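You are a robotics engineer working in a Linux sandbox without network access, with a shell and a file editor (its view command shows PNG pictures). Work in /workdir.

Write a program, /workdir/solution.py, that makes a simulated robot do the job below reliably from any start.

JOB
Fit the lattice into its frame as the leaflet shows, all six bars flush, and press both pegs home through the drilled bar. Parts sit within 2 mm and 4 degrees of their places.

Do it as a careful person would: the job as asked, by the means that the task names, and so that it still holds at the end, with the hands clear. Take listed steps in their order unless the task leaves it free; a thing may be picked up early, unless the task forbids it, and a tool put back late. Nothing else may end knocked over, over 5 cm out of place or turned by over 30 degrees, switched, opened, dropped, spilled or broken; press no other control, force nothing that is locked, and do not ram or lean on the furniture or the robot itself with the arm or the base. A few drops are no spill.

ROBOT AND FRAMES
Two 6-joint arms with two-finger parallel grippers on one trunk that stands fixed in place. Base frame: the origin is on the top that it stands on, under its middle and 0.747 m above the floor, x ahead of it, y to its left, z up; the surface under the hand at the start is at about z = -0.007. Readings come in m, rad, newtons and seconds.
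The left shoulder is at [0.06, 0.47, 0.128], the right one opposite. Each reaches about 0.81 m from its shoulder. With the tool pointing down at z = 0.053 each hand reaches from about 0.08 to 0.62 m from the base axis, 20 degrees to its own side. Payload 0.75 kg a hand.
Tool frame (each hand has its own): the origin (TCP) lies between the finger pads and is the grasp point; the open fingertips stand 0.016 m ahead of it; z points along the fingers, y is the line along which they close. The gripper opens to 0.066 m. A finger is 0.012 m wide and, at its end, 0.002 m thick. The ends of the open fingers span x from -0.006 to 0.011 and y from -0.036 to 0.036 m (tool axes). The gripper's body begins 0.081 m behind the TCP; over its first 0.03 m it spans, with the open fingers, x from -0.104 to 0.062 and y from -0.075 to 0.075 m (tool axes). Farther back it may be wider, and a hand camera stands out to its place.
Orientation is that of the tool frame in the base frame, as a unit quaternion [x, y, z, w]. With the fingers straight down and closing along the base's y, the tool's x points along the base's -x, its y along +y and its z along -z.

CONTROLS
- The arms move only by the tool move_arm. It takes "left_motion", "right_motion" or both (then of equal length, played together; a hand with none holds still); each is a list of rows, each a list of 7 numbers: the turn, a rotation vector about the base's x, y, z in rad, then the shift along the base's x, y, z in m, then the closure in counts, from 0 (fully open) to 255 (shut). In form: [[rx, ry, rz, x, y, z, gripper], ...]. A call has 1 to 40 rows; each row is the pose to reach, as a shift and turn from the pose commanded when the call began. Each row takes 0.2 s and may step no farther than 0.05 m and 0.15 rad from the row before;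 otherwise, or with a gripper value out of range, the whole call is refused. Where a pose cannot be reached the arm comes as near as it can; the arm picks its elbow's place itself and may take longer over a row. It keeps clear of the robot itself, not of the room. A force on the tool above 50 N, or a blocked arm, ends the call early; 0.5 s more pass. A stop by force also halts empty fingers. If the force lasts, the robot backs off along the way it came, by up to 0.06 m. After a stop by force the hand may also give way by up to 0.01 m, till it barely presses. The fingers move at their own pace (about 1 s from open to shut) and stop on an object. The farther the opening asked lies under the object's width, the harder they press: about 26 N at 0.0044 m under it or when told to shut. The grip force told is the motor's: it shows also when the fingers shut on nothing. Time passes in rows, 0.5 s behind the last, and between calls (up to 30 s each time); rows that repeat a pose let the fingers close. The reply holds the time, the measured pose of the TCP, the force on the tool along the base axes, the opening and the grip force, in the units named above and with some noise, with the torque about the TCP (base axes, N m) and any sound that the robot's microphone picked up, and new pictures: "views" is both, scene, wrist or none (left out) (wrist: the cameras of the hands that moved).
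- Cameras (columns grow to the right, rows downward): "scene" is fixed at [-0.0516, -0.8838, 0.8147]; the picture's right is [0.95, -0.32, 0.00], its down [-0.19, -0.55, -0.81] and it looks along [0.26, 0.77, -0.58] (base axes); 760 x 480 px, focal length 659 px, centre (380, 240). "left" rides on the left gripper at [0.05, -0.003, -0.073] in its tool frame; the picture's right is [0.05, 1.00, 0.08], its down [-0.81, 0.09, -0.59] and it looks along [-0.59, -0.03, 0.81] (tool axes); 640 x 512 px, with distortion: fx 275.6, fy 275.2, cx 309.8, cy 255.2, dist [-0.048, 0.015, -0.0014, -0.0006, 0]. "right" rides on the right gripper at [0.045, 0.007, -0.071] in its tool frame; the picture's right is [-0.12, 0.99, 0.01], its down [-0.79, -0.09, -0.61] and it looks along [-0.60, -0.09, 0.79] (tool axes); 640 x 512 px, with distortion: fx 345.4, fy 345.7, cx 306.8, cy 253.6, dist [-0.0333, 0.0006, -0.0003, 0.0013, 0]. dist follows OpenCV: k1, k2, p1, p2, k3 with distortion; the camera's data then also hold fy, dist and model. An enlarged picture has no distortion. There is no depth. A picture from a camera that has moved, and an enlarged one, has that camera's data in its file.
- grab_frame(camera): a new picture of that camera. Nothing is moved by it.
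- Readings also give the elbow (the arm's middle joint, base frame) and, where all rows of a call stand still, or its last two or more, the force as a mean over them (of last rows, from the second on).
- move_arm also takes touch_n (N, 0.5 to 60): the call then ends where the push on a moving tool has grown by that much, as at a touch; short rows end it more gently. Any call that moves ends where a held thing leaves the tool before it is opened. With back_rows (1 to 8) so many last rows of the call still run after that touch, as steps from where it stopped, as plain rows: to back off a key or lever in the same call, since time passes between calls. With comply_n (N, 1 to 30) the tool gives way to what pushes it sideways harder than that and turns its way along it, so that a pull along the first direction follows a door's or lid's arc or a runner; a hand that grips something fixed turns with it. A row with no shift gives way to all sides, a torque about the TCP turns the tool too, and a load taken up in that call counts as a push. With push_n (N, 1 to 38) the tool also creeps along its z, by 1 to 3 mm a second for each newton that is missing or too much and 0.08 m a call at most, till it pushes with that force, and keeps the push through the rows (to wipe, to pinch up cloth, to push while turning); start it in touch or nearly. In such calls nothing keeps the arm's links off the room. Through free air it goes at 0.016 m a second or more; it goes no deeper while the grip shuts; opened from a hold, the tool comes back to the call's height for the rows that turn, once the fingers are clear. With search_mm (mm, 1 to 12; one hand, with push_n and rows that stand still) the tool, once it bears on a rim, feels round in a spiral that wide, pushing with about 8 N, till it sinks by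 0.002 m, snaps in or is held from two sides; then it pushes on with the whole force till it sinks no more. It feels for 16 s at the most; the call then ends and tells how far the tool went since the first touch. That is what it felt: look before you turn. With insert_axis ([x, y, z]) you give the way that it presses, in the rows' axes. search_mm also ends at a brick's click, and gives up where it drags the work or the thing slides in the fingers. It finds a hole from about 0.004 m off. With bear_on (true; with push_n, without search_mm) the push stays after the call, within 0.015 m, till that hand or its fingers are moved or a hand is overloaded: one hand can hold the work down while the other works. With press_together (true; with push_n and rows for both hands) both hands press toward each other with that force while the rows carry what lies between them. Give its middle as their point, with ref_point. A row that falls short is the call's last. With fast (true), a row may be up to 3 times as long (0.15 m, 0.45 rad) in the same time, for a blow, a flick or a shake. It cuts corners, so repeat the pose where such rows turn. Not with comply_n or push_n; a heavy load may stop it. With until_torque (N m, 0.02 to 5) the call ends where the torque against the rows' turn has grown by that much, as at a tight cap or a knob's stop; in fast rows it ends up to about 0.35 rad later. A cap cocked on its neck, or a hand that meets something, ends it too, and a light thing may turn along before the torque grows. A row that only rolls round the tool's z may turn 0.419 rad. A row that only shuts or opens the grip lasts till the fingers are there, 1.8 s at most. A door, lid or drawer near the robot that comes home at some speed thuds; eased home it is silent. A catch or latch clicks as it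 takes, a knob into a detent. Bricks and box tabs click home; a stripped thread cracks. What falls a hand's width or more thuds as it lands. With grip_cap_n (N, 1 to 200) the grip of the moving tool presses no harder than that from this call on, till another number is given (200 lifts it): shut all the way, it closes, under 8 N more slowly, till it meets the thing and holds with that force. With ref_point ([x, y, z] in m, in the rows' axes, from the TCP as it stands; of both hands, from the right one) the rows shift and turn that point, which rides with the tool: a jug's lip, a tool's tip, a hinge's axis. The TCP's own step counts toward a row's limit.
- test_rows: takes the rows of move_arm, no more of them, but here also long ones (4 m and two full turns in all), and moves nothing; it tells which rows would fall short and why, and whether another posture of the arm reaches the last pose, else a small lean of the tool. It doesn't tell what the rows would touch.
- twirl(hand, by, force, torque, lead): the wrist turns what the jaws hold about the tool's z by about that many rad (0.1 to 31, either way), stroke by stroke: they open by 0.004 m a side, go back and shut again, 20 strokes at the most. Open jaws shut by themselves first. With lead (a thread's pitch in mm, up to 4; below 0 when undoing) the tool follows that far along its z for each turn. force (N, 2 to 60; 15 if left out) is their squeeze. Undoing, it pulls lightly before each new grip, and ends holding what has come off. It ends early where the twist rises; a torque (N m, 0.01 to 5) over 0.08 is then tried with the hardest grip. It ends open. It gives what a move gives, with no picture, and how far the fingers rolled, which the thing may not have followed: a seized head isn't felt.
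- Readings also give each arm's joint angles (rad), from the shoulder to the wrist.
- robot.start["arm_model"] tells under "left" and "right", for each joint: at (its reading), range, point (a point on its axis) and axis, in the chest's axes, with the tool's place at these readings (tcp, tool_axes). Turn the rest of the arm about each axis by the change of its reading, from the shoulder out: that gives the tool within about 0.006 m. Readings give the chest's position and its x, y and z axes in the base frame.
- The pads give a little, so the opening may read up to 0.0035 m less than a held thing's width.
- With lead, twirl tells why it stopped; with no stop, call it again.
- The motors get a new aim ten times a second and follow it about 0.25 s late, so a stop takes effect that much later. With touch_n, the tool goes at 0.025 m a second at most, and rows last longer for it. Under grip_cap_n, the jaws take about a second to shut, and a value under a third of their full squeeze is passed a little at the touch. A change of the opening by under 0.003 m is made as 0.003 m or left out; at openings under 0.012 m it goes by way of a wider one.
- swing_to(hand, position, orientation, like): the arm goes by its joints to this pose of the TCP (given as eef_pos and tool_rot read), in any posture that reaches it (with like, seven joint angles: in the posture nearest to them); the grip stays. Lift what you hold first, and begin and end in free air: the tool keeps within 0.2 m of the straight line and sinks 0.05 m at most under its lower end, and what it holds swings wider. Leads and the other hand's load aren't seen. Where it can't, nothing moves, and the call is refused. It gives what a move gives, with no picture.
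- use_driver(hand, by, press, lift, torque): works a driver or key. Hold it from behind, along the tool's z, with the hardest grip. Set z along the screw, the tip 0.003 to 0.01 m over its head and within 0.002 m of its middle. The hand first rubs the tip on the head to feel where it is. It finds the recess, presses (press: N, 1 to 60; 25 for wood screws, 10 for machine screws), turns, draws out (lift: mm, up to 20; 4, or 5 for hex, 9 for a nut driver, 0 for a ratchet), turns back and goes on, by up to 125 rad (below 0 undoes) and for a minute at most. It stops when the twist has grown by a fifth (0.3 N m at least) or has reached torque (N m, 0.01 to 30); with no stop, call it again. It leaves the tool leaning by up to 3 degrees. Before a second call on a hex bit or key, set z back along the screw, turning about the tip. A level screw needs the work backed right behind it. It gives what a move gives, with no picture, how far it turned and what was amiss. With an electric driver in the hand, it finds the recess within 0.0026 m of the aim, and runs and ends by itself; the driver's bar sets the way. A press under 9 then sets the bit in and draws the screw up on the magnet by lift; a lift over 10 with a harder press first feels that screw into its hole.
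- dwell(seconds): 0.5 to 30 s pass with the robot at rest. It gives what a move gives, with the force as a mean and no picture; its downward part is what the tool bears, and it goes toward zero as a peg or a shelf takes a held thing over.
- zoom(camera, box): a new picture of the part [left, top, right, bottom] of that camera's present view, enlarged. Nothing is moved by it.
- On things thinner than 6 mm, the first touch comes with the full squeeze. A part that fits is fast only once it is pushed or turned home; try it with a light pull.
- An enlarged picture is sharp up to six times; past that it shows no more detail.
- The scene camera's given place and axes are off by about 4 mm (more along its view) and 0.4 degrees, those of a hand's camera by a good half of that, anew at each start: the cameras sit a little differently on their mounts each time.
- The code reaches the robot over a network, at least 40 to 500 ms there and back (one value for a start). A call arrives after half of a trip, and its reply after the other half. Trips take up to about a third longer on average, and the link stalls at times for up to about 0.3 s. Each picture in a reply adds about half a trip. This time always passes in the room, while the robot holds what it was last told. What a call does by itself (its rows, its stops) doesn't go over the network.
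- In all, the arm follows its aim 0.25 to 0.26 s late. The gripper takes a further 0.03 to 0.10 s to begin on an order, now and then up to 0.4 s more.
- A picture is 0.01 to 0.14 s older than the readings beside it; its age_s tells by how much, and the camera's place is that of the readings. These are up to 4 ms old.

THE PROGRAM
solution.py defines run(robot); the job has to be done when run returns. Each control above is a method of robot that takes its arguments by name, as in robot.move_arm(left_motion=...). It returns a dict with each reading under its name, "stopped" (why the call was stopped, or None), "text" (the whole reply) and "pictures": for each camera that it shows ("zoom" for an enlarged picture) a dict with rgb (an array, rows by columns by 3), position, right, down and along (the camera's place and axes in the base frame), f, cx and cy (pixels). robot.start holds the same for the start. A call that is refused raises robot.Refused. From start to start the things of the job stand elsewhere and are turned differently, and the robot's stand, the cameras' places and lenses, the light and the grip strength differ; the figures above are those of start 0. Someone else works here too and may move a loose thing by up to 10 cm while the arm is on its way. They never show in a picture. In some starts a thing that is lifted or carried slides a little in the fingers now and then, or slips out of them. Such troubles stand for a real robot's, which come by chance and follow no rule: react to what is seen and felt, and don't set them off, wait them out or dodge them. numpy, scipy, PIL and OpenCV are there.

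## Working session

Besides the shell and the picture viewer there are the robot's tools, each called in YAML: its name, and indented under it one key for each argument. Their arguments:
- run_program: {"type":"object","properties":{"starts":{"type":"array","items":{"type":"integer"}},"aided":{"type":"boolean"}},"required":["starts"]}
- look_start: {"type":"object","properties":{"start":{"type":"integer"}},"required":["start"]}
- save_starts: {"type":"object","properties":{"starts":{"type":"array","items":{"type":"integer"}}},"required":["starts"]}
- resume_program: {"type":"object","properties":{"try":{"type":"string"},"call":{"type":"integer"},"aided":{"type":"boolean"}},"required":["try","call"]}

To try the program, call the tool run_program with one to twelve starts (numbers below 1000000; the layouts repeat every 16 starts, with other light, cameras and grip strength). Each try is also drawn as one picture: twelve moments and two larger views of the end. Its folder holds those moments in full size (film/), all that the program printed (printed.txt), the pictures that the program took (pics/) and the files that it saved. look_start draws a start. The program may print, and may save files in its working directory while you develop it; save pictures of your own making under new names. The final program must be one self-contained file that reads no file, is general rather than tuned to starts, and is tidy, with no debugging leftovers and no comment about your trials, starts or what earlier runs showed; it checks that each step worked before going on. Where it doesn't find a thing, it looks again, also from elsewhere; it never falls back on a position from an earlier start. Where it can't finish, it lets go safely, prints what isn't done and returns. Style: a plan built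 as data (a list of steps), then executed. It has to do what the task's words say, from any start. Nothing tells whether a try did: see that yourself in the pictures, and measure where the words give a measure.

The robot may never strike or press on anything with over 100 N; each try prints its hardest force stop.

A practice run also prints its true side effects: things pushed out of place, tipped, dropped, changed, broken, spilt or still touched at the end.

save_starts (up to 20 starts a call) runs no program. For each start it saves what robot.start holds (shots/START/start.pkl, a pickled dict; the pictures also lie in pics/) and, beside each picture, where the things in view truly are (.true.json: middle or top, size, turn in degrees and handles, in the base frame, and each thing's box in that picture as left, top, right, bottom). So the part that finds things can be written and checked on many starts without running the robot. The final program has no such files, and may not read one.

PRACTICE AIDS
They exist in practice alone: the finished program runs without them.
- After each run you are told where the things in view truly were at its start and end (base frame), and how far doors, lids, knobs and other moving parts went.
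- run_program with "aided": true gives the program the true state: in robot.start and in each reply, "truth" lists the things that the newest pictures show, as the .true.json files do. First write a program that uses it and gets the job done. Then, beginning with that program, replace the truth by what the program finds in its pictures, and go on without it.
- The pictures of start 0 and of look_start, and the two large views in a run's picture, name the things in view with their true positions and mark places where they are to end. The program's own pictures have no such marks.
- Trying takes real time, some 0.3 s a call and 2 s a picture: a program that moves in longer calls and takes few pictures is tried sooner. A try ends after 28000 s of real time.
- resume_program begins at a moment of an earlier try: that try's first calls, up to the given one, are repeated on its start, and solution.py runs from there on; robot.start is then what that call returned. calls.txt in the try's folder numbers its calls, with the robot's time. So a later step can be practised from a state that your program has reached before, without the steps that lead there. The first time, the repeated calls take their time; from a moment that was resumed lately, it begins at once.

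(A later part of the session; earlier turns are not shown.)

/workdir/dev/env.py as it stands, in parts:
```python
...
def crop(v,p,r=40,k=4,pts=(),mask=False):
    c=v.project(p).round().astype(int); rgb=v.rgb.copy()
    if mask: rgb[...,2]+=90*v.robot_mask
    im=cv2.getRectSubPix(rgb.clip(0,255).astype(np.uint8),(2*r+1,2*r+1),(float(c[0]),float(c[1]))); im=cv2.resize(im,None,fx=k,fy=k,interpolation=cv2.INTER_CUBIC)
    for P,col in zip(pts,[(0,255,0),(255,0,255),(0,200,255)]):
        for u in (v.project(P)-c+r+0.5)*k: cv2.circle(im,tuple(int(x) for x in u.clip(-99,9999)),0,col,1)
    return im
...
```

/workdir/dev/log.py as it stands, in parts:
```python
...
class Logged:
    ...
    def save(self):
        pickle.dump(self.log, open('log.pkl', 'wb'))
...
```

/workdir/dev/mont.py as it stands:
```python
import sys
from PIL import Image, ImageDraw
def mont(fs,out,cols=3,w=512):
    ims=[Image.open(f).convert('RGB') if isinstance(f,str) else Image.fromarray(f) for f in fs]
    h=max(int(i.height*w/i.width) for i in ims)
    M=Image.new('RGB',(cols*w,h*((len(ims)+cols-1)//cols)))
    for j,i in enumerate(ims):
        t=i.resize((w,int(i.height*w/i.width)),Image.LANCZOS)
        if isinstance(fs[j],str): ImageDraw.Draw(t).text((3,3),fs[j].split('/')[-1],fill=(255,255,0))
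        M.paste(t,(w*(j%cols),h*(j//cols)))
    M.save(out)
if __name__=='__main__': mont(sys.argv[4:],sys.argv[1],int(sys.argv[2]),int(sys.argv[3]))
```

run_program:
  starts: [112,113,114,115,117,118,120,121,122,124,125,127]

```text
start 112: the program ran to its end; ended at 507 s after 186 calls; force stops 0; side effects: none; picture: runs/039_start112/film.png
truly, at the start (base frame, m): lattice frame middle [0.301, 0.055, 0.004], turned -91.0 degrees; pale lattice bar middle [0.205, 0.239, 0.004], turned 23.0 degrees; pale lattice bar middle [0.256, -0.146, 0.004], turned 175.0 degrees; pale lattice bar middle [0.269, -0.096, 0.004], turned -1.0 degrees; brown lattice bar middle [0.307, 0.315, 0.004], turned 4.0 degrees; drilled lattice bar middle [0.189, -0.224, 0.004], turned 2.0 degrees; brown lattice bar middle [0.282, 0.52, 0.004], turned -24.0 degrees; dark peg middle [0.195, 0.376, 0.018], turned 122.0 degrees; dark peg middle [0.232, 0.367, 0.018], turned -95.0 degrees; guide bar middle [0.412, -0.486, 0.0], turned -104.0 degrees; drill jig leaflet middle [0.575, -0.534, 0.124], turned -90.0 degrees; brass spacer middle [0.317, -0.294, 0.005], turned -135.0 degrees; brass spacer middle [0.195, -0.323, 0.005], turned -114.0 degrees; peg block middle [0.213, 0.372, 0.002], turned -14.0 degrees; red wedge middle [0.283, 0.737, 0.022], turned -111.0 degrees
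truly, at the end (base frame, m): lattice frame middle [0.302, 0.052, 0.004], turned -91.0 degrees; pale lattice bar middle [0.303, 0.104, 0.004], turned -1.0 degrees; pale lattice bar middle [0.3, 0.0, 0.004], turned 179.0 degrees; pale lattice bar middle [0.302, 0.052, 0.004], turned -1.0 degrees; brown lattice bar middle [0.353, 0.051, 0.004], turned -91.0 degrees; drilled lattice bar middle [0.302, 0.052, 0.004], turned 89.0 degrees; brown lattice bar middle [0.25, 0.053, 0.004], turned -91.0 degrees; dark peg middle [0.304, 0.157, 0.011], turned 110.0 degrees; dark peg middle [0.299, -0.053, 0.01], turned -134.0 degrees; peg block middle [0.211, 0.374, 0.002], turned -13.0 degrees; brass spacer middle [0.195, -0.323, 0.005], turned -114.0 degrees; brass spacer middle [0.317, -0.294, 0.005], turned -135.0 degrees; guide bar middle [0.412, -0.486, 0.0], turned -104.0 degrees; short rail blank middle [0.186, -0.601, 0.003], turned -124.0 degrees; drill jig leaflet middle [0.575, -0.534, 0.124], turned -90.0 degrees; red wedge middle [0.283, 0.737, 0.022], turned -111.0 degrees
All steps are done.

start 113: the program ran to its end; ended at 580 s after 220 calls; force stops 0; side effects: none; picture: runs/039_start113/film.png
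truly, at the start (base frame, m): lattice frame middle [0.248, 0.004, 0.002], turned -95.0 degrees; pale lattice bar middle [0.29, 0.164, 0.002], turned 1.0 degrees; pale lattice bar middle [0.284, 0.236, 0.002], turned 10.0 degrees; pale lattice bar middle [0.214, -0.246, 0.002], turned -171.0 degrees; brown lattice bar middle [0.234, -0.19, 0.002], turned 7.0 degrees; drilled lattice bar middle [0.441, 0.405, 0.002], turned -171.0 degrees; brown lattice bar middle [0.288, -0.322, 0.002], turned -11.0 degrees; dark peg middle [0.384, 0.331, 0.018], turned 115.0 degrees; dark peg middle [0.425, 0.34, 0.018], turned -25.0 degrees; peg block middle [0.404, 0.336, 0.0], turned 13.0 degrees; lattice leaflet middle [0.571, -0.005, 0.128], turned -91.0 degrees; brass spacer middle [0.239, -0.386, 0.002], turned -35.0 degrees; brass spacer middle [0.356, -0.392, 0.002], turned -143.0 degrees
truly, at the end (base frame, m): lattice frame middle [0.247, 0.005, 0.002], turned -95.0 degrees; pale lattice bar middle [0.247, 0.005, 0.002], turned -5.0 degrees; pale lattice bar middle [0.252, 0.061, 0.002], turned -5.0 degrees; pale lattice bar middle [0.242, -0.05, 0.002], turned 175.0 degrees; brown lattice bar middle [0.191, 0.01, 0.002], turned 85.0 degrees; drilled lattice bar middle [0.247, 0.005, 0.002], turned 85.0 degrees; brown lattice bar middle [0.303, 0.0, 0.002], turned 85.0 degrees; dark peg middle [0.236, -0.107, 0.01], turned 65.0 degrees; dark peg middle [0.257, 0.117, 0.01], turned -6.0 degrees; brass spacer middle [0.239, -0.386, 0.002], turned -35.0 degrees; brass spacer middle [0.356, -0.392, 0.002], turned -143.0 degrees; peg block middle [0.403, 0.335, 0.0], turned 14.0 degrees; short rail blank middle [0.206, -0.618, 0.002], turned -117.0 degrees; red wedge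 middle [0.305, 0.661, 0.019], turned -135.0 degrees; guide bar middle [0.409, -0.618, -0.002], turned -99.0 degrees; drill jig leaflet middle [0.599, -0.585, 0.128], turned -89.0 degrees
Trying to fit the third pale bar: the pale bar is not seen in the hand
All steps are done.

start 114: the program ran to its end; ended at 511 s after 184 calls; force stops 0; side effects: none; picture: runs/039_start114/film.png
truly, at the start (base frame, m): lattice frame middle [0.251, 0.013, 0.008], turned -72.0 degrees; pale lattice bar middle [0.22, 0.18, 0.008], turned 18.0 degrees; pale lattice bar middle [0.412, -0.248, 0.008], turned -175.0 degrees; pale lattice bar middle [0.31, -0.179, 0.008], turned 9.0 degrees; brown lattice bar middle [0.203, 0.233, 0.008], turned 22.0 degrees; drilled lattice bar middle [0.301, -0.131, 0.008], turned 14.0 degrees; brown lattice bar middle [0.065, 0.272, 0.008], turned -176.0 degrees; dark peg middle [0.206, 0.359, 0.024], turned -152.0 degrees; dark peg middle [0.246, 0.363, 0.024], turned -109.0 degrees; lattice leaflet middle [0.552, 0.051, 0.136], turned -77.0 degrees; peg block middle [0.226, 0.361, 0.006], turned 6.0 degrees; brass spacer middle [0.297, -0.304, 0.007], turned -90.0 degrees; brass spacer middle [0.389, -0.32, 0.007], turned -124.0 degrees; red wedge middle [0.116, 0.617, 0.023], turned -73.0 degrees
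truly, at the end (base frame, m): lattice frame middle [0.248, 0.011, 0.008], turned -72.0 degrees; pale lattice bar middle [0.231, 0.063, 0.008], turned 18.0 degrees; pale lattice bar middle [0.266, -0.04, 0.008], turned -162.0 degrees; pale lattice bar middle [0.248, 0.012, 0.008], turned 18.0 degrees; brown lattice bar middle [0.197, -0.006, 0.008], turned -72.0 degrees; drilled lattice bar middle [0.248, 0.012, 0.008], turned 108.0 degrees; brown lattice bar middle [0.3, 0.029, 0.008], turned 108.0 degrees; dark peg middle [0.283, -0.093, 0.016], turned -177.0 degrees; dark peg middle [0.213, 0.117, 0.015], turned -143.0 degrees; peg block middle [0.224, 0.361, 0.006], turned 7.0 degrees; short rail blank middle [0.263, -0.595, 0.008], turned -95.0 degrees; brass spacer middle [0.297, -0.304, 0.007], turned -90.0 degrees; brass spacer middle [0.389, -0.32, 0.007], turned -124.0 degrees; red wedge middle [0.116, 0.617, 0.023], turned -73.0 degrees; guide bar middle [0.476, -0.517, 0.004], turned -78.0 degrees; drill jig leaflet middle [0.677, -0.487, 0.136], turned -76.0 degrees
All steps are done.

start 115: the program ran to its end; ended at 520 s after 182 calls; force stops 0; side effects: none; picture: runs/039_start115/film.png
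truly, at the start (base frame, m): lattice frame middle [0.317, -0.006, 0.007], turned -77.0 degrees; pale lattice bar middle [0.28, -0.187, 0.007], turned -166.0 degrees; pale lattice bar middle [0.418, -0.249, 0.007], turned 13.0 degrees; pale lattice bar middle [0.298, 0.222, 0.007], turned -164.0 degrees; brown lattice bar middle [0.291, 0.157, 0.007], turned -162.0 degrees; drilled lattice bar middle [0.154, 0.241, 0.007], turned -174.0 degrees; brown lattice bar middle [0.46, -0.197, 0.007], turned 10.0 degrees; dark peg middle [0.298, 0.322, 0.023], turned 45.0 degrees; dark peg middle [0.337, 0.338, 0.023], turned 135.0 degrees; lattice leaflet middle [0.585, 0.108, 0.133], turned -79.0 degrees; brass spacer middle [0.379, -0.327, 0.006], turned -83.0 degrees; peg block middle [0.317, 0.33, 0.005], turned 22.0 degrees; brass spacer middle [0.445, -0.322, 0.006], turned -108.0 degrees
truly, at the end (base frame, m): lattice frame middle [0.316, -0.003, 0.007], turned -76.0 degrees; pale lattice bar middle [0.316, -0.003, 0.007], turned -166.0 degrees; pale lattice bar middle [0.329, -0.059, 0.007], turned 14.0 degrees; pale lattice bar middle [0.303, 0.052, 0.007], turned -166.0 degrees; brown lattice bar middle [0.371, 0.01, 0.007], turned 104.0 degrees; drilled lattice bar middle [0.316, -0.003, 0.007], turned 104.0 degrees; brown lattice bar middle [0.261, -0.017, 0.007], turned 104.0 degrees; dark peg middle [0.343, -0.115, 0.015], turned -19.0 degrees; dark peg middle [0.288, 0.108, 0.015], turned 107.0 degrees; peg block middle [0.316, 0.331, 0.005], turned 22.0 degrees; brass spacer middle [0.379, -0.327, 0.006], turned -83.0 degrees; short rail blank middle [0.283, -0.619, 0.007], turned -88.0 degrees; red wedge middle [0.219, 0.654, 0.022], turned -87.0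 degrees; brass spacer middle [0.445, -0.322, 0.006], turned -108.0 degrees; dowel block middle [0.017, 0.62, 0.006], turned 8.0 degrees; guide bar middle [0.582, -0.586, 0.003], turned -73.0 degrees
All steps are done.

start 117: the program ran to its end; ended at 508 s after 182 calls; force stops 0; side effects: none; picture: runs/039_start117/film.png
truly, at the start (base frame, m): lattice frame middle [0.325, -0.03, 0.009], turned -16.0 degrees; pale lattice bar middle [0.319, -0.359, 0.009], turned 177.0 degrees; pale lattice bar middle [0.33, 0.357, 0.009], turned -164.0 degrees; pale lattice bar middle [0.331, 0.179, 0.009], turned -6.0 degrees; brown lattice bar middle [0.338, -0.237, 0.009], turned -13.0 degrees; drilled lattice bar middle [0.273, -0.286, 0.009], turned 1.0 degrees; brown lattice bar middle [0.359, 0.137, 0.009], turned -5.0 degrees; dark peg middle [0.277, 0.271, 0.025], turned 60.0 degrees; dark peg middle [0.316, 0.278, 0.025], turned -94.0 degrees; peg block middle [0.296, 0.274, 0.008], turned 10.0 degrees; lattice leaflet middle [0.607, -0.022, 0.121], turned -97.0 degrees; red wedge middle [0.289, 0.597, 0.027], turned -76.0 degrees; brass spacer middle [0.36, -0.438, 0.008], turned -51.0 degrees
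truly, at the end (base frame, m): lattice frame middle [0.327, -0.029, 0.009], turned -15.0 degrees; pale lattice bar middle [0.379, -0.042, 0.009], turned -105.0 degrees; pale lattice bar middle [0.275, -0.015, 0.009], turned 75.0 degrees; pale lattice bar middle [0.327, -0.028, 0.009], turned -105.0 degrees; brown lattice bar middle [0.313, -0.08, 0.009], turned -15.0 degrees; drilled lattice bar middle [0.327, -0.029, 0.009], turned -15.0 degrees; brown lattice bar middle [0.341, 0.023, 0.009], turned -15.0 degrees; dark peg middle [0.222, -0.001, 0.017], turned 33.0 degrees; dark peg middle [0.432, -0.057, 0.016], turned -141.0 degrees; brass spacer middle [0.194, -0.404, 0.008], turned -113.0 degrees; brass spacer middle [0.36, -0.438, 0.008], turned -51.0 degrees; red wedge middle [0.289, 0.597, 0.027], turned -76.0 degrees; peg block middle [0.296, 0.276, 0.008], turned 10.0 degrees; dowel block middle [0.16, 0.625, 0.008], turned 21.0 degrees; short rail blank middle [0.172, -0.65, 0.009], turned -93.0 degrees; guide bar middle [0.376, -0.667, 0.006], turned -96.0 degrees
All steps are done.

start 118: the program ran to its end; ended at 493 s after 192 calls; force stops 0; side effects: none; picture: runs/039_start118/film.png
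truly, at the start (base frame, m): lattice frame middle [0.234, 0.168, 0.003], turned -176.0 degrees; pale lattice bar middle [0.318, 0.314, 0.003], turned 4.0 degrees; pale lattice bar middle [0.257, 0.59, 0.003], turned 20.0 degrees; pale lattice bar middle [0.277, -0.05, 0.003], turned 176.0 degrees; brown lattice bar middle [0.321, -0.124, 0.003], turned 8.0 degrees; drilled lattice bar middle [0.287, -0.183, 0.003], turned -180.0 degrees; brown lattice bar middle [0.349, 0.38, 0.003], turned 4.0 degrees; dark peg middle [0.298, 0.467, 0.018], turned 22.0 degrees; dark peg middle [0.335, 0.47, 0.018], turned 69.0 degrees; peg block middle [0.317, 0.469, 0.002], turned 5.0 degrees; lattice leaflet middle [0.568, 0.132, 0.128], turned -85.0 degrees; brass spacer middle [0.345, -0.266, 0.004], turned -131.0 degrees; brass spacer middle [0.411, -0.244, 0.004], turned -46.0 degrees; red wedge middle [0.18, 0.744, 0.018], turned -75.0 degrees
truly, at the end (base frame, m): lattice frame middle [0.226, 0.162, 0.003], turned -177.0 degrees; pale lattice bar middle [0.226, 0.162, 0.003], turned -87.0 degrees; pale lattice bar middle [0.277, 0.165, 0.003], turned -87.0 degrees; pale lattice bar middle [0.176, 0.159, 0.003], turned 93.0 degrees; brown lattice bar middle [0.23, 0.111, 0.003], turned 3.0 degrees; drilled lattice bar middle [0.226, 0.162, 0.003], turned -177.0 degrees; brown lattice bar middle [0.224, 0.212, 0.003], turned 3.0 degrees; short rail blank middle [0.264, -0.393, 0.003], turned -90.0 degrees; peg block middle [0.314, 0.47, 0.002], turned 4.0 degrees; brass spacer middle [0.345, -0.266, 0.004], turned -131.0 degrees; guide bar middle [0.48, -0.445, 0.001], turned -88.0 degrees; brass spacer middle [0.411, -0.244, 0.004], turned -46.0 degrees; bush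 block middle [0.408, -0.663, 0.003], turned 7.0 degrees; red wedge middle [0.18, 0.744, 0.018], turned -75.0 degrees; drill jig leaflet middle [0.659, -0.402, 0.128], turned -82.0 degrees
All steps are done.

start 120: the program ran to its end; ended at 563 s after 200 calls; force stops 0; side effects: none; picture: runs/039_start120/film.png
truly, at the start (base frame, m): lattice frame middle [0.299, -0.107, 0.009], turned -107.0 degrees; pale lattice bar middle [0.331, 0.063, 0.009], turned -3.0 degrees; pale lattice bar middle [0.255, 0.251, 0.009], turned 149.0 degrees; pale lattice bar middle [0.354, -0.444, 0.009], turned 163.0 degrees; brown lattice bar middle [0.302, -0.303, 0.009], turned 167.0 degrees; drilled lattice bar middle [0.407, 0.112, 0.009], turned 175.0 degrees; brown lattice bar middle [0.249, -0.333, 0.009], turned -9.0 degrees; peg block middle [0.474, 0.223, 0.008], turned -12.0 degrees; lattice leaflet middle [0.584, -0.208, 0.128], turned -97.0 degrees; brass spacer middle [0.223, -0.5, 0.009], turned -84.0 degrees; brass spacer middle [0.277, -0.512, 0.009], turned -142.0 degrees
truly, at the end (base frame, m): lattice frame middle [0.301, -0.097, 0.009], turned -107.0 degrees; pale lattice bar middle [0.301, -0.097, 0.009], turned -17.0 degrees; pale lattice bar middle [0.317, -0.044, 0.009], turned 163.0 degrees; pale lattice bar middle [0.284, -0.149, 0.009], turned 163.0 degrees; brown lattice bar middle [0.248, -0.08, 0.009], turned -107.0 degrees; drilled lattice bar middle [0.301, -0.096, 0.009], turned 73.0 degrees; brown lattice bar middle [0.353, -0.113, 0.009], turned 73.0 degrees; dark peg middle [0.334, 0.01, 0.016], turned 60.0 degrees; dark peg middle [0.267, -0.203, 0.017], turned 91.0 degrees; brass spacer middle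 [0.277, -0.512, 0.009], turned -142.0 degrees; brass spacer middle [0.223, -0.5, 0.009], turned -84.0 degrees; red wedge middle [0.309, 0.532, 0.026], turned -43.0 degrees; trial dowel middle [0.219, 0.607, 0.025], turned -74.0 degrees; dowel block middle [0.258, 0.6, 0.008], turned 16.0 degrees; short rail blank middle [0.155, -0.643, 0.009], turned -108.0 degrees; guide bar middle [0.364, -0.725, 0.006], turned -89.0 degrees
All steps are done.

start 121: the program ran to its end; ended at 560 s after 192 calls; force stops 0; side effects: none; picture: runs/039_start121/film.png
truly, at the start (base frame, m): lattice frame middle [0.301, 0.058, 0.005], turned -76.0 degrees; pale lattice bar middle [0.281, 0.204, 0.005], turned 10.0 degrees; pale lattice bar middle [0.372, -0.266, 0.005], turned -166.0 degrees; pale lattice bar middle [0.246, 0.307, 0.005], turned 7.0 degrees; brown lattice bar middle [0.257, -0.132, 0.005], turned 22.0 degrees; drilled lattice bar middle [0.325, 0.27, 0.005], turned -163.0 degrees; brown lattice bar middle [0.319, -0.189, 0.005], turned -162.0 degrees; dark peg middle [0.336, 0.433, 0.02], turned 35.0 degrees; dark peg middle [0.371, 0.45, 0.02], turned 148.0 degrees; lattice leaflet middle [0.554, 0.067, 0.124], turned -74.0 degrees; brass spacer middle [0.434, -0.349, 0.005], turned -39.0 degrees; brass spacer middle [0.3, -0.386, 0.005], turned -48.0 degrees; peg block middle [0.353, 0.442, 0.003], turned 26.0 degrees
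truly, at the end (base frame, m): lattice frame middle [0.299, 0.057, 0.005], turned -77.0 degrees; pale lattice bar middle [0.299, 0.056, 0.005], turned 13.0 degrees; pale lattice bar middle [0.311, 0.005, 0.005], turned -167.0 degrees; pale lattice bar middle [0.287, 0.108, 0.005], turned 13.0 degrees; brown lattice bar middle [0.35, 0.069, 0.005], turned 103.0 degrees; drilled lattice bar middle [0.299, 0.057, 0.005], turned 103.0 degrees; brown lattice bar middle [0.248, 0.044, 0.005], turned -77.0 degrees; dark peg middle [0.323, -0.047, 0.012], turned -19.0 degrees; dark peg middle [0.274, 0.16, 0.012], turned 83.0 degrees; brass spacer middle [0.3, -0.386, 0.005], turned -48.0 degrees; peg block middle [0.353, 0.44, 0.003], turned 27.0 degrees; short rail blank middle [0.29, -0.546, 0.005], turned -73.0 degrees; brass spacer middle [0.434, -0.349, 0.005], turned -39.0 degrees; guide bar middle [0.532, -0.495, 0.001], turned -89.0 degrees; bush block middle [0.468, -0.75, 0.004], turned 12.0 degrees
All steps are done.

start 122: the program ran to its end; ended at 523 s after 194 calls; force stops 0; side effects: none; picture: runs/039_start122/film.png
truly, at the start (base frame, m): lattice frame middle [0.318, -0.022, 0.007], turned -82.0 degrees; pale lattice bar middle [0.372, 0.428, 0.007], turned 172.0 degrees; pale lattice bar middle [0.36, 0.265, 0.007], turned -170.0 degrees; pale lattice bar middle [0.321, -0.311, 0.007], turned -178.0 degrees; brown lattice bar middle [0.372, 0.197, 0.007], turned 28.0 degrees; drilled lattice bar middle [0.385, -0.202, 0.007], turned 171.0 degrees; brown lattice bar middle [0.294, -0.26, 0.007], turned 3.0 degrees; dark peg middle [0.4, 0.327, 0.024], turned 161.0 degrees; dark peg middle [0.443, 0.328, 0.024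], turned 141.0 degrees; peg block middle [0.421, 0.327, 0.006], turned 1.0 degrees; lattice leaflet middle [0.616, 0.002, 0.121], turned -87.0 degrees; brass spacer middle [0.373, -0.367, 0.006], turned -94.0 degrees; brass spacer middle [0.437, -0.367, 0.006], turned -76.0 degrees
truly, at the end (base frame, m): lattice frame middle [0.32, -0.012, 0.007], turned -83.0 degrees; pale lattice bar middle [0.313, 0.045, 0.007], turned -173.0 degrees; pale lattice bar middle [0.32, -0.013, 0.007], turned -173.0 degrees; pale lattice bar middle [0.327, -0.07, 0.007], turned -173.0 degrees; brown lattice bar middle [0.378, -0.006, 0.007], turned 97.0 degrees; drilled lattice bar middle [0.32, -0.012, 0.007], turned -83.0 degrees; brown lattice bar middle [0.263, -0.02, 0.007], turned 97.0 degrees; dark peg middle [0.334, -0.129, 0.015], turned 73.0 degrees; dark peg middle [0.306, 0.104, 0.015], turned 136.0 degrees; short rail blank middle [0.233, -0.561, 0.007], turned -95.0 degrees; brass spacer middle [0.373, -0.367, 0.006], turned -94.0 degrees; red wedge middle [0.232, 0.625, 0.024], turned -140.0 degrees; brass spacer middle [0.437, -0.367, 0.006], turned -76.0 degrees; peg block middle [0.422, 0.326, 0.006], turned 1.0 degrees; dowel block middle [0.116, 0.628, 0.006], turned 13.0 degrees; guide bar middle [0.491, -0.562, 0.003], turned -74.0 degrees
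All steps are done.

start 124: the program ran to its end; ended at 496 s after 184 calls; force stops 0; side effects: none; picture: runs/039_start124/film.png
truly, at the start (base frame, m): lattice frame middle [0.251, 0.0, 0.004], turned 93.0 degrees; pale lattice bar middle [0.507, -0.277, 0.004], turned -164.0 degrees; pale lattice bar middle [0.33, -0.194, 0.004], turned 7.0 degrees; pale lattice bar middle [0.177, 0.267, 0.004], turned 7.0 degrees; brown lattice bar middle [0.278, 0.153, 0.004], turned 178.0 degrees; drilled lattice bar middle [0.261, 0.228, 0.004], turned -164.0 degrees; brown lattice bar middle [0.354, -0.235, 0.004], turned 13.0 degrees; dark peg middle [0.235, 0.354, 0.019], turned -133.0 degrees; dark peg middle [0.273, 0.341, 0.019], turned 44.0 degrees; lattice leaflet middle [0.559, 0.052, 0.135], turned -81.0 degrees; peg block middle [0.254, 0.348, 0.002], turned -19.0 degrees; brass spacer middle [0.388, -0.416, 0.003], turned -89.0 degrees; brass spacer middle [0.295, -0.45, 0.003], turned -79.0 degrees
truly, at the end (base frame, m): lattice frame middle [0.253, 0.004, 0.004], turned 93.0 degrees; pale lattice bar middle [0.257, -0.051, 0.004], turned -177.0 degrees; pale lattice bar middle [0.254, 0.004, 0.004], turned 3.0 degrees; pale lattice bar middle [0.25, 0.058, 0.004], turned 3.0 degrees; brown lattice bar middle [0.309, 0.007, 0.004], turned 93.0 degrees; drilled lattice bar middle [0.254, 0.004, 0.004], turned 93.0 degrees; brown lattice bar middle [0.199, 0.0, 0.004], turned 93.0 degrees; dark peg middle [0.26, -0.107, 0.011], turned -168.0 degrees; dark peg middle [0.247, 0.115, 0.011], turned 13.0 degrees; brass spacer middle [0.295, -0.45, 0.003], turned -79.0 degrees; peg block middle [0.252, 0.349, 0.002],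 turned -19.0 degrees; brass spacer middle [0.388, -0.416, 0.003], turned -89.0 degrees; short rail blank middle [0.285, -0.64, 0.004], turned -85.0 degrees; guide bar middle [0.492, -0.573, -0.001], turned -74.0 degrees
All steps are done.

start 125: the program ran to its end; ended at 491 s after 184 calls; force stops 0; side effects: none; picture: runs/039_start125/film.png
truly, at the start (base frame, m): lattice frame middle [0.344, -0.08, 0.003], turned -98.0 degrees; pale lattice bar middle [0.353, 0.131, 0.003], turned 178.0 degrees; pale lattice bar middle [0.378, -0.255, 0.003], turned 178.0 degrees; pale lattice bar middle [0.372, 0.167, 0.003], turned -2.0 degrees; brown lattice bar middle [0.342, 0.079, 0.003], turned -5.0 degrees; drilled lattice bar middle [0.28, -0.391, 0.003], turned 167.0 degrees; brown lattice bar middle [0.227, -0.31, 0.003], turned 3.0 degrees; dark peg middle [0.302, 0.256, 0.018], turned 55.0 degrees; dark peg middle [0.336, 0.233, 0.018], turned 121.0 degrees; peg block middle [0.319, 0.244, 0.001], turned -33.0 degrees; lattice leaflet middle [0.633, -0.138, 0.132], turned -96.0 degrees; brass spacer middle [0.363, -0.46, 0.002], turned -145.0 degrees; brass spacer middle [0.279, -0.438, 0.002], turned -56.0 degrees
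truly, at the end (base frame, m): lattice frame middle [0.335, -0.078, 0.003], turned -99.0 degrees; pale lattice bar middle [0.335, -0.078, 0.003], turned 171.0 degrees; pale lattice bar middle [0.326, -0.131, 0.003], turned 171.0 degrees; pale lattice bar middle [0.343, -0.024, 0.003], turned -9.0 degrees; brown lattice bar middle [0.281, -0.069, 0.003], turned -99.0 degrees; drilled lattice bar middle [0.335, -0.077, 0.003], turned -99.0 degrees; brown lattice bar middle [0.389, -0.086, 0.003], turned 81.0 degrees; dark peg middle [0.352, 0.032, 0.011], turned 46.0 degrees; dark peg middle [0.316, -0.186, 0.01], turned 42.0 degrees; brass spacer middle [0.279, -0.438, 0.002], turned -56.0 degrees; brass spacer middle [0.363, -0.46, 0.002], turned -145.0 degrees; dowel block middle [0.272, 0.569, 0.002], turned -17.0 degrees; red wedge middle [0.399, 0.541, 0.021], turned -47.0 degrees; peg block middle [0.317, 0.246, 0.001], turned -33.0 degrees; short rail blank middle [0.154, -0.646, 0.002], turned -91.0 degrees; guide bar middle [0.38, -0.647, -0.001], turned -102.0 degrees
All steps are done.

start 127: the program ran to its end; ended at 610 s after 219 calls; force stops 0; side effects: none; picture: runs/039_start127/film.png
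truly, at the start (base frame, m): lattice frame middle [0.221, 0.021, 0.003], turned 95.0 degrees; pale lattice bar middle [0.275, 0.185, 0.003], turned 1.0 degrees; pale lattice bar middle [0.229, 0.23, 0.003], turned 11.0 degrees; pale lattice bar middle [0.435, 0.408, 0.003], turned 171.0 degrees; brown lattice bar middle [0.337, -0.298, 0.003], turned -6.0 degrees; drilled lattice bar middle [0.311, -0.151, 0.003], turned 172.0 degrees; brown lattice bar middle [0.303, -0.23, 0.003], turned 9.0 degrees; dark peg middle [0.352, 0.307, 0.02], turned -40.0 degrees; dark peg middle [0.384, 0.334, 0.02], turned 57.0 degrees; lattice leaflet middle [0.557, 0.042, 0.117], turned -85.0 degrees; peg block middle [0.368, 0.321, 0.002], turned 40.0 degrees; brass spacer middle [0.304, -0.373, 0.004], turned -48.0 degrees; brass spacer middle [0.251, -0.39, 0.004], turned -113.0 degrees
truly, at the end (base frame, m): lattice frame middle [0.222, 0.015, 0.003], turned 94.0 degrees; pale lattice bar middle [0.226, -0.041, 0.003], turned 4.0 degrees; pale lattice bar middle [0.222, 0.015, 0.003], turned 4.0 degrees; pale lattice bar middle [0.218, 0.072, 0.003], turned -176.0 degrees; brown lattice bar middle [0.166, 0.011, 0.003], turned 94.0 degrees; drilled lattice bar middle [0.222, 0.015, 0.003], turned -86.0 degrees; brown lattice bar middle [0.279, 0.019, 0.003], turned 94.0 degrees; dark peg middle [0.229, -0.099, 0.011], turned -118.0 degrees; dark peg middle [0.214, 0.129, 0.011], turned 70.0 degrees; brass spacer middle [0.251, -0.39, 0.004], turned -113.0 degrees; brass spacer middle [0.304, -0.373, 0.004], turned -48.0 degrees; peg block middle [0.369, 0.32, 0.002], turned 38.0 degrees; short rail blank middle [0.208, -0.634, 0.002], turned -57.0 degrees; red wedge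 middle [0.209, 0.682, 0.021], turned -131.0 degrees; guide bar middle [0.451, -0.574, 0.0], turned -88.0 degrees; drill jig leaflet middle [0.607, -0.546, 0.117], turned -85.0 degrees
Trying to fit the second pale bar: the pale bar is not where it was
All steps are done.
```

```bash
cd /workdir && cp solution.py dev/final_039.py; ls runs/039_start118/pics/*.png | tail -3; ls runs/039_start118/film; grep -c -i snap runs/039_start118/calls.txt; head -3 runs/039_start113/calls.txt | cut -c1-200; ls runs/039_start113/pics/*.png | sed 's/.*\///; s/.png//' | tr '\n' ' '
```

```text
runs/039_start118/pics/220_left.png
runs/039_start118/pics/221_left.png
runs/039_start118/pics/229_left.png
00_0s.png
01_34s.png
02_51s.png
03_80s.png
04_112s.png
05_150s.png
06_180s.png
07_231s.png
08_285s.png
09_352s.png
10_414s.png
11_493s.png
0
1 3.0 s move_arm
2 7.3 s move_arm
3 9.6 s move_arm
000_left 000_right 000_scene 002_left 004_left 005_left 006_left 008_left 009_left 011_left 013_left 015_left 019_right 020_right 022_right 023_right 024_right 026_right 028_right 030_right 032_right 036_left 037_left 044_left 050_left 055_left 057_left 058_left 064_left 071_left 076_left 079_right 080_right 086_right 103_left 104_left 105_left 107_left 108_left 110_right 111_right 112_right 114_right 115_right 116_right 118_right 123_right 128_right 133_right 134_right 135_right 136_right 137_right 143_right 151_right 155_right 157_right 158_right 163_right 171_right 176_right 178_left 179_left 186_left 193_left 198_left 199_left 200_left 205_left 206_left 220_right 222_right 230_left 231_left 237_left 238_left 250_left 251_left 260_right 
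```

```bash
cd /workdir && P=runs/039_start113/pics; python3 dev/mont.py v/m.png 3 560 runs/039_start118/pics/229_left.png runs/039_start118/film/11_493s.png $P/080_right.png $P/086_right.png $P/112_right.png $P/116_right.png
```

```text
(no output)
```

View /workdir/v/m.png

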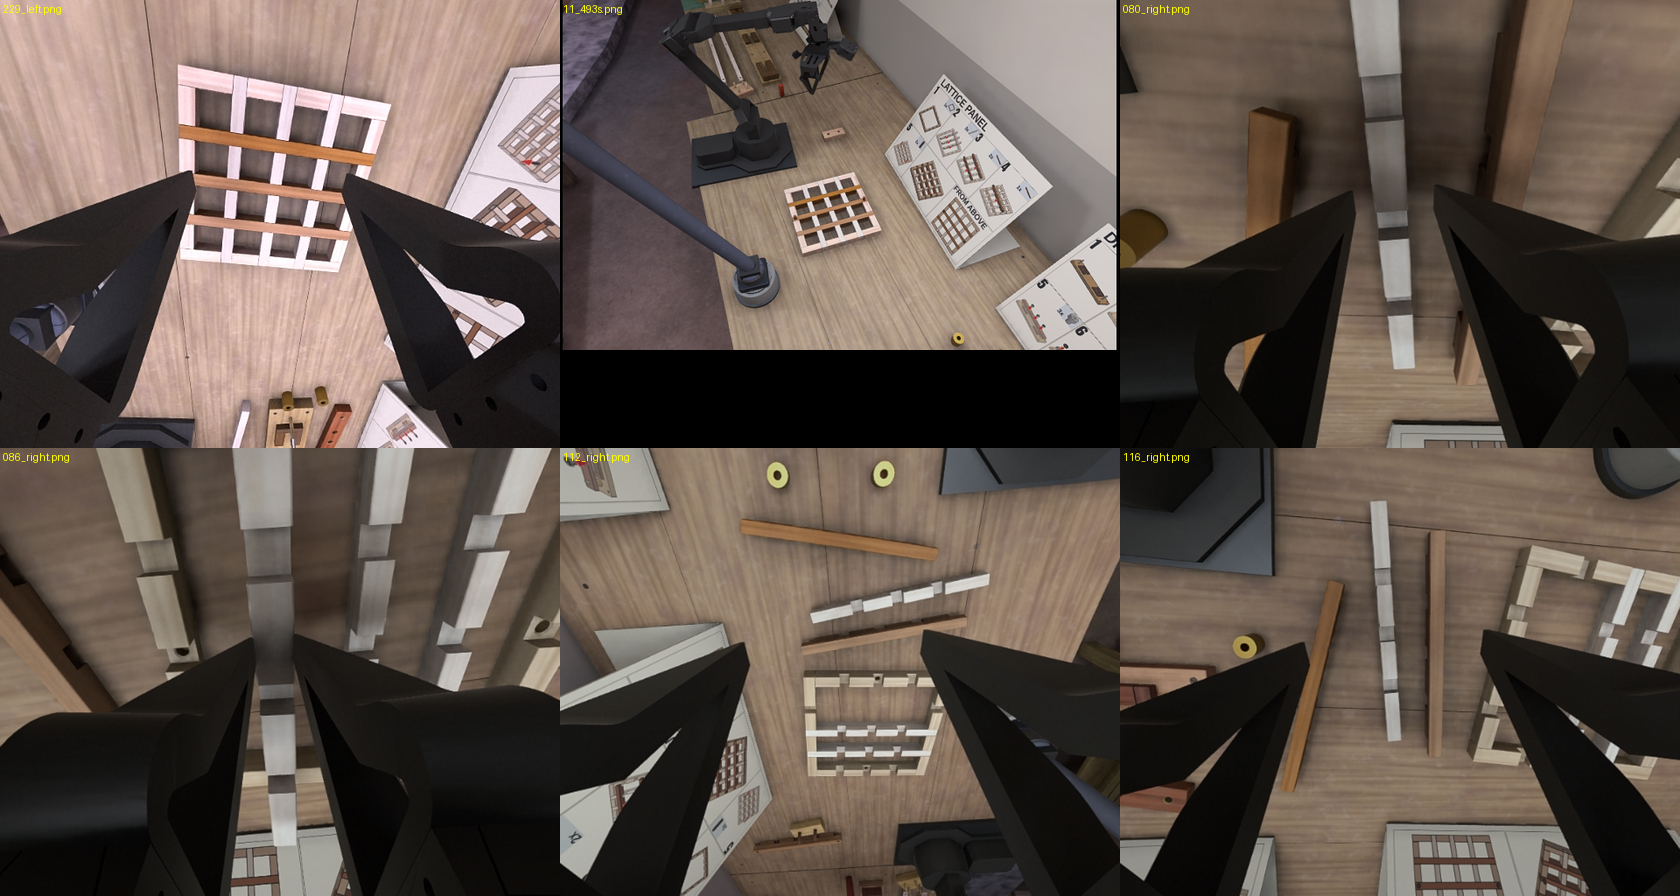

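```bash
cd /workdir && python3 - <<'EOF'
from PIL import Image
im=Image.open('runs/039_start118/film/11_493s.png'); w,h=im.size; k=w/554
im.crop([int(x*k) for x in (205,155,340,263)]).resize((640,512),Image.LANCZOS).save('v/z118.png')
EOF
P=runs/039_start113/pics; python3 dev/mont.py v/m.png 4 480 v/z118.png runs/039_start118/pics/220_left.png $P/086_right.png $P/123_right.png; cat $P/086_right.json; echo; cat $P/123_right.json; sed -n 160,236p src/b_vis.py
```

```text
{"position": [0.1691, -0.0464, 0.1543], "right": [0.1596, 0.9863, 0.0411], "down": [0.8584, -0.1592, 0.4877], "along": [0.4875, -0.0425, -0.8721], "f": 305.4, "cx": 307.9, "cy": 254.6, "fy": 306.0, "dist": [-0.0326, 0.0185, 0.0006, 0.0002, 0], "model": "radial", "age_s": 0.108}
{"position": [0.1733, -0.0469, 0.1588], "right": [0.166, 0.9855, 0.036], "down": [0.8581, -0.1624, 0.487], "along": [0.4858, -0.05, -0.8726], "f": 305.4, "cx": 307.9, "cy": 254.6, "fy": 306.0, "dist": [-0.0326, 0.0185, 0.0006, 0.0002, 0], "model": "radial", "age_s": 0.109}    """The three strongest colour steps across each edge point: offsets in pixels, and strengths."""
    step = 0.5 if reach < 8 else 1.0
    s = np.arange(-np.ceil(reach) - 2, np.ceil(reach) + 2.01, step)
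    line = uv[:, None] + s[:, None] * normal[:, None]
    profile = view.sample(line[:, :, None] + np.linspace(-1, 1, 5)[:, None] * tangent[:, None, None]).mean(2)
    x = np.arange(-2, 2.01, step)
    kernel = x * np.exp(-x * x)
    slope = cv2.filter2D(profile, -1, kernel[None] / (kernel @ x), borderType=cv2.BORDER_REPLICATE)
    size = np.sqrt((slope * slope).mean(2) + 2 * slope.var(2))
    fitting = ((slope / (profile + 12) * tint[:, None]).sum(2) >= 0) & view.shows(line + 2 * normal[:, None])
    a, b, c = size[:, :-2], size[:, 1:-1], size[:, 2:]
    peaks = np.where((b > a) & (b >= c) & (b > 2.5) & (np.abs(s[1:-1]) <= reach) & fitting[:, 1:-1], b, 0)
    offsets = s[1:-1] + step * 0.5 * (a - c) / np.minimum(a - 2 * b + c, -1e-6)
    best = np.argsort(-peaks, 1)[:, :3]
    strength = np.take_along_axis(peaks, best, 1)
    strength *= strength > 0.25 * strength[:, :1]
    return np.where(strength > 0, np.take_along_axis(offsets, best, 1), 0), strength


def edge_evidence(shape, T, view, others, reach, tinted):
    """For each edge point in view: its motion with the pose, nearby hits, and its search range."""
    points, along, inward, tint = shape.edges(T, view)
    uv = view.project(points)
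    keep = ((uv > 2) & (uv < view.size - 3)).all(1)
    for other, place in others:
        keep &= ~other.hides(place, view, points + 0.0004 * (unit(view.pose[:3, 3] - points) - inward) - [0, 0, 0.0008])
    if keep.sum() < 3:
        return None
    points, along, inward, tint, uv = [x[keep] for x in (points, along, inward, tint, uv)]
    tangent = view.project(points + 0.0009 * along) - uv
    normal = unit(tangent[:, ::-1] * [1, -1])
    normal *= np.sign(((view.project(points + 0.001 * inward) - uv) * normal).sum(1) + 1e-9)[:, None]
    motion = np.stack([((view.project(points + 1e-5 * e) - uv) * normal).sum(1) / 1e-5 for e in np.eye(3)], 1)
    ranges = np.maximum(reach * norm(motion), 1.8)
    offsets, strength = edge_hits(view, uv, tangent, normal, tint * tinted, np.percentile(ranges, 80))
    motion = np.c_[motion, np.cross(points - T[:3, 3], motion)]
    return motion, offsets, strength / (strength + 6), ranges, view.shows(uv + 2 * normal)


def fit(shape, T, views, spread, others=(), reach=0.004, tinted=True):
    """Lays the shape's edges onto the pictures' edges.

    spread is how far the pose may be off, in the shape's own axes; others are the (shape, pose)
    pairs that may cover it. The support is the share of its visible edge points that were found.
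    """
    first, axes = T, np.kron(np.eye(2), T[:3, :3])
    prior = axes @ np.diag(np.asarray(spread, float) ** -2) @ axes.T
    for width in [w for w in (0.008, 0.008, 0.006, 0.004, 0.003, 0.002, 0.001, 0.001) if w <= reach]:
        evidence = [e for e in (edge_evidence(shape, T, view, others, width, tinted) for view in views) if e]
        if not evidence:
            return Fit(T, 0.0, 0, np.linalg.inv(prior))
        motion, offsets, trust, ranges, shown = [np.concatenate(x) for x in zip(*evidence)]
        step, pull, index = np.zeros(6), prior @ gap(first, T), np.arange(len(motion))
        for share in (0.6, 0.5, 0.4, 0.3, 0.3, 0.3):
            sigma = share * ranges
            likely = trust * np.exp(-0.5 * ((offsets - (motion @ step)[:, None]) / sigma[:, None]) ** 2)
            weight = likely.max(1) / (2 * sigma) ** 2
            information = motion.T @ (motion * weight[:, None]) + prior
            step = np.linalg.solve(information, motion.T @ (weight * offsets[index, likely.argmax(1)]) + pull)
        T = nudged(T, step)
    found = likely.max(1) > 0.1
    return Fit(T, found.sum() / max((shown | found).sum(), 8), found.sum(), np.linalg.inv(information))


def merit(found):
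    return found.support * min(1, found.count / 30)


def lengthwise(T, span):
    """Poses along T's length, up to span either way, the nearest first."""
    return [T @ flat(x, 0, 0) for x in sorted(np.arange(-span, span + 0.001, 0.005).round(3), key=abs)]


def fit_along(shape, T, views, spread, others=(), span=0.025):
    """The best of several fits along the shape's length, where its long edges give no hold."""
    T = fit(shape, T, views, spread, others, reach=0.006).pose
    return max((fit(shape, S, views, spread, others, reach=0.003) for S in lengthwise(T, span)), key=merit)
```

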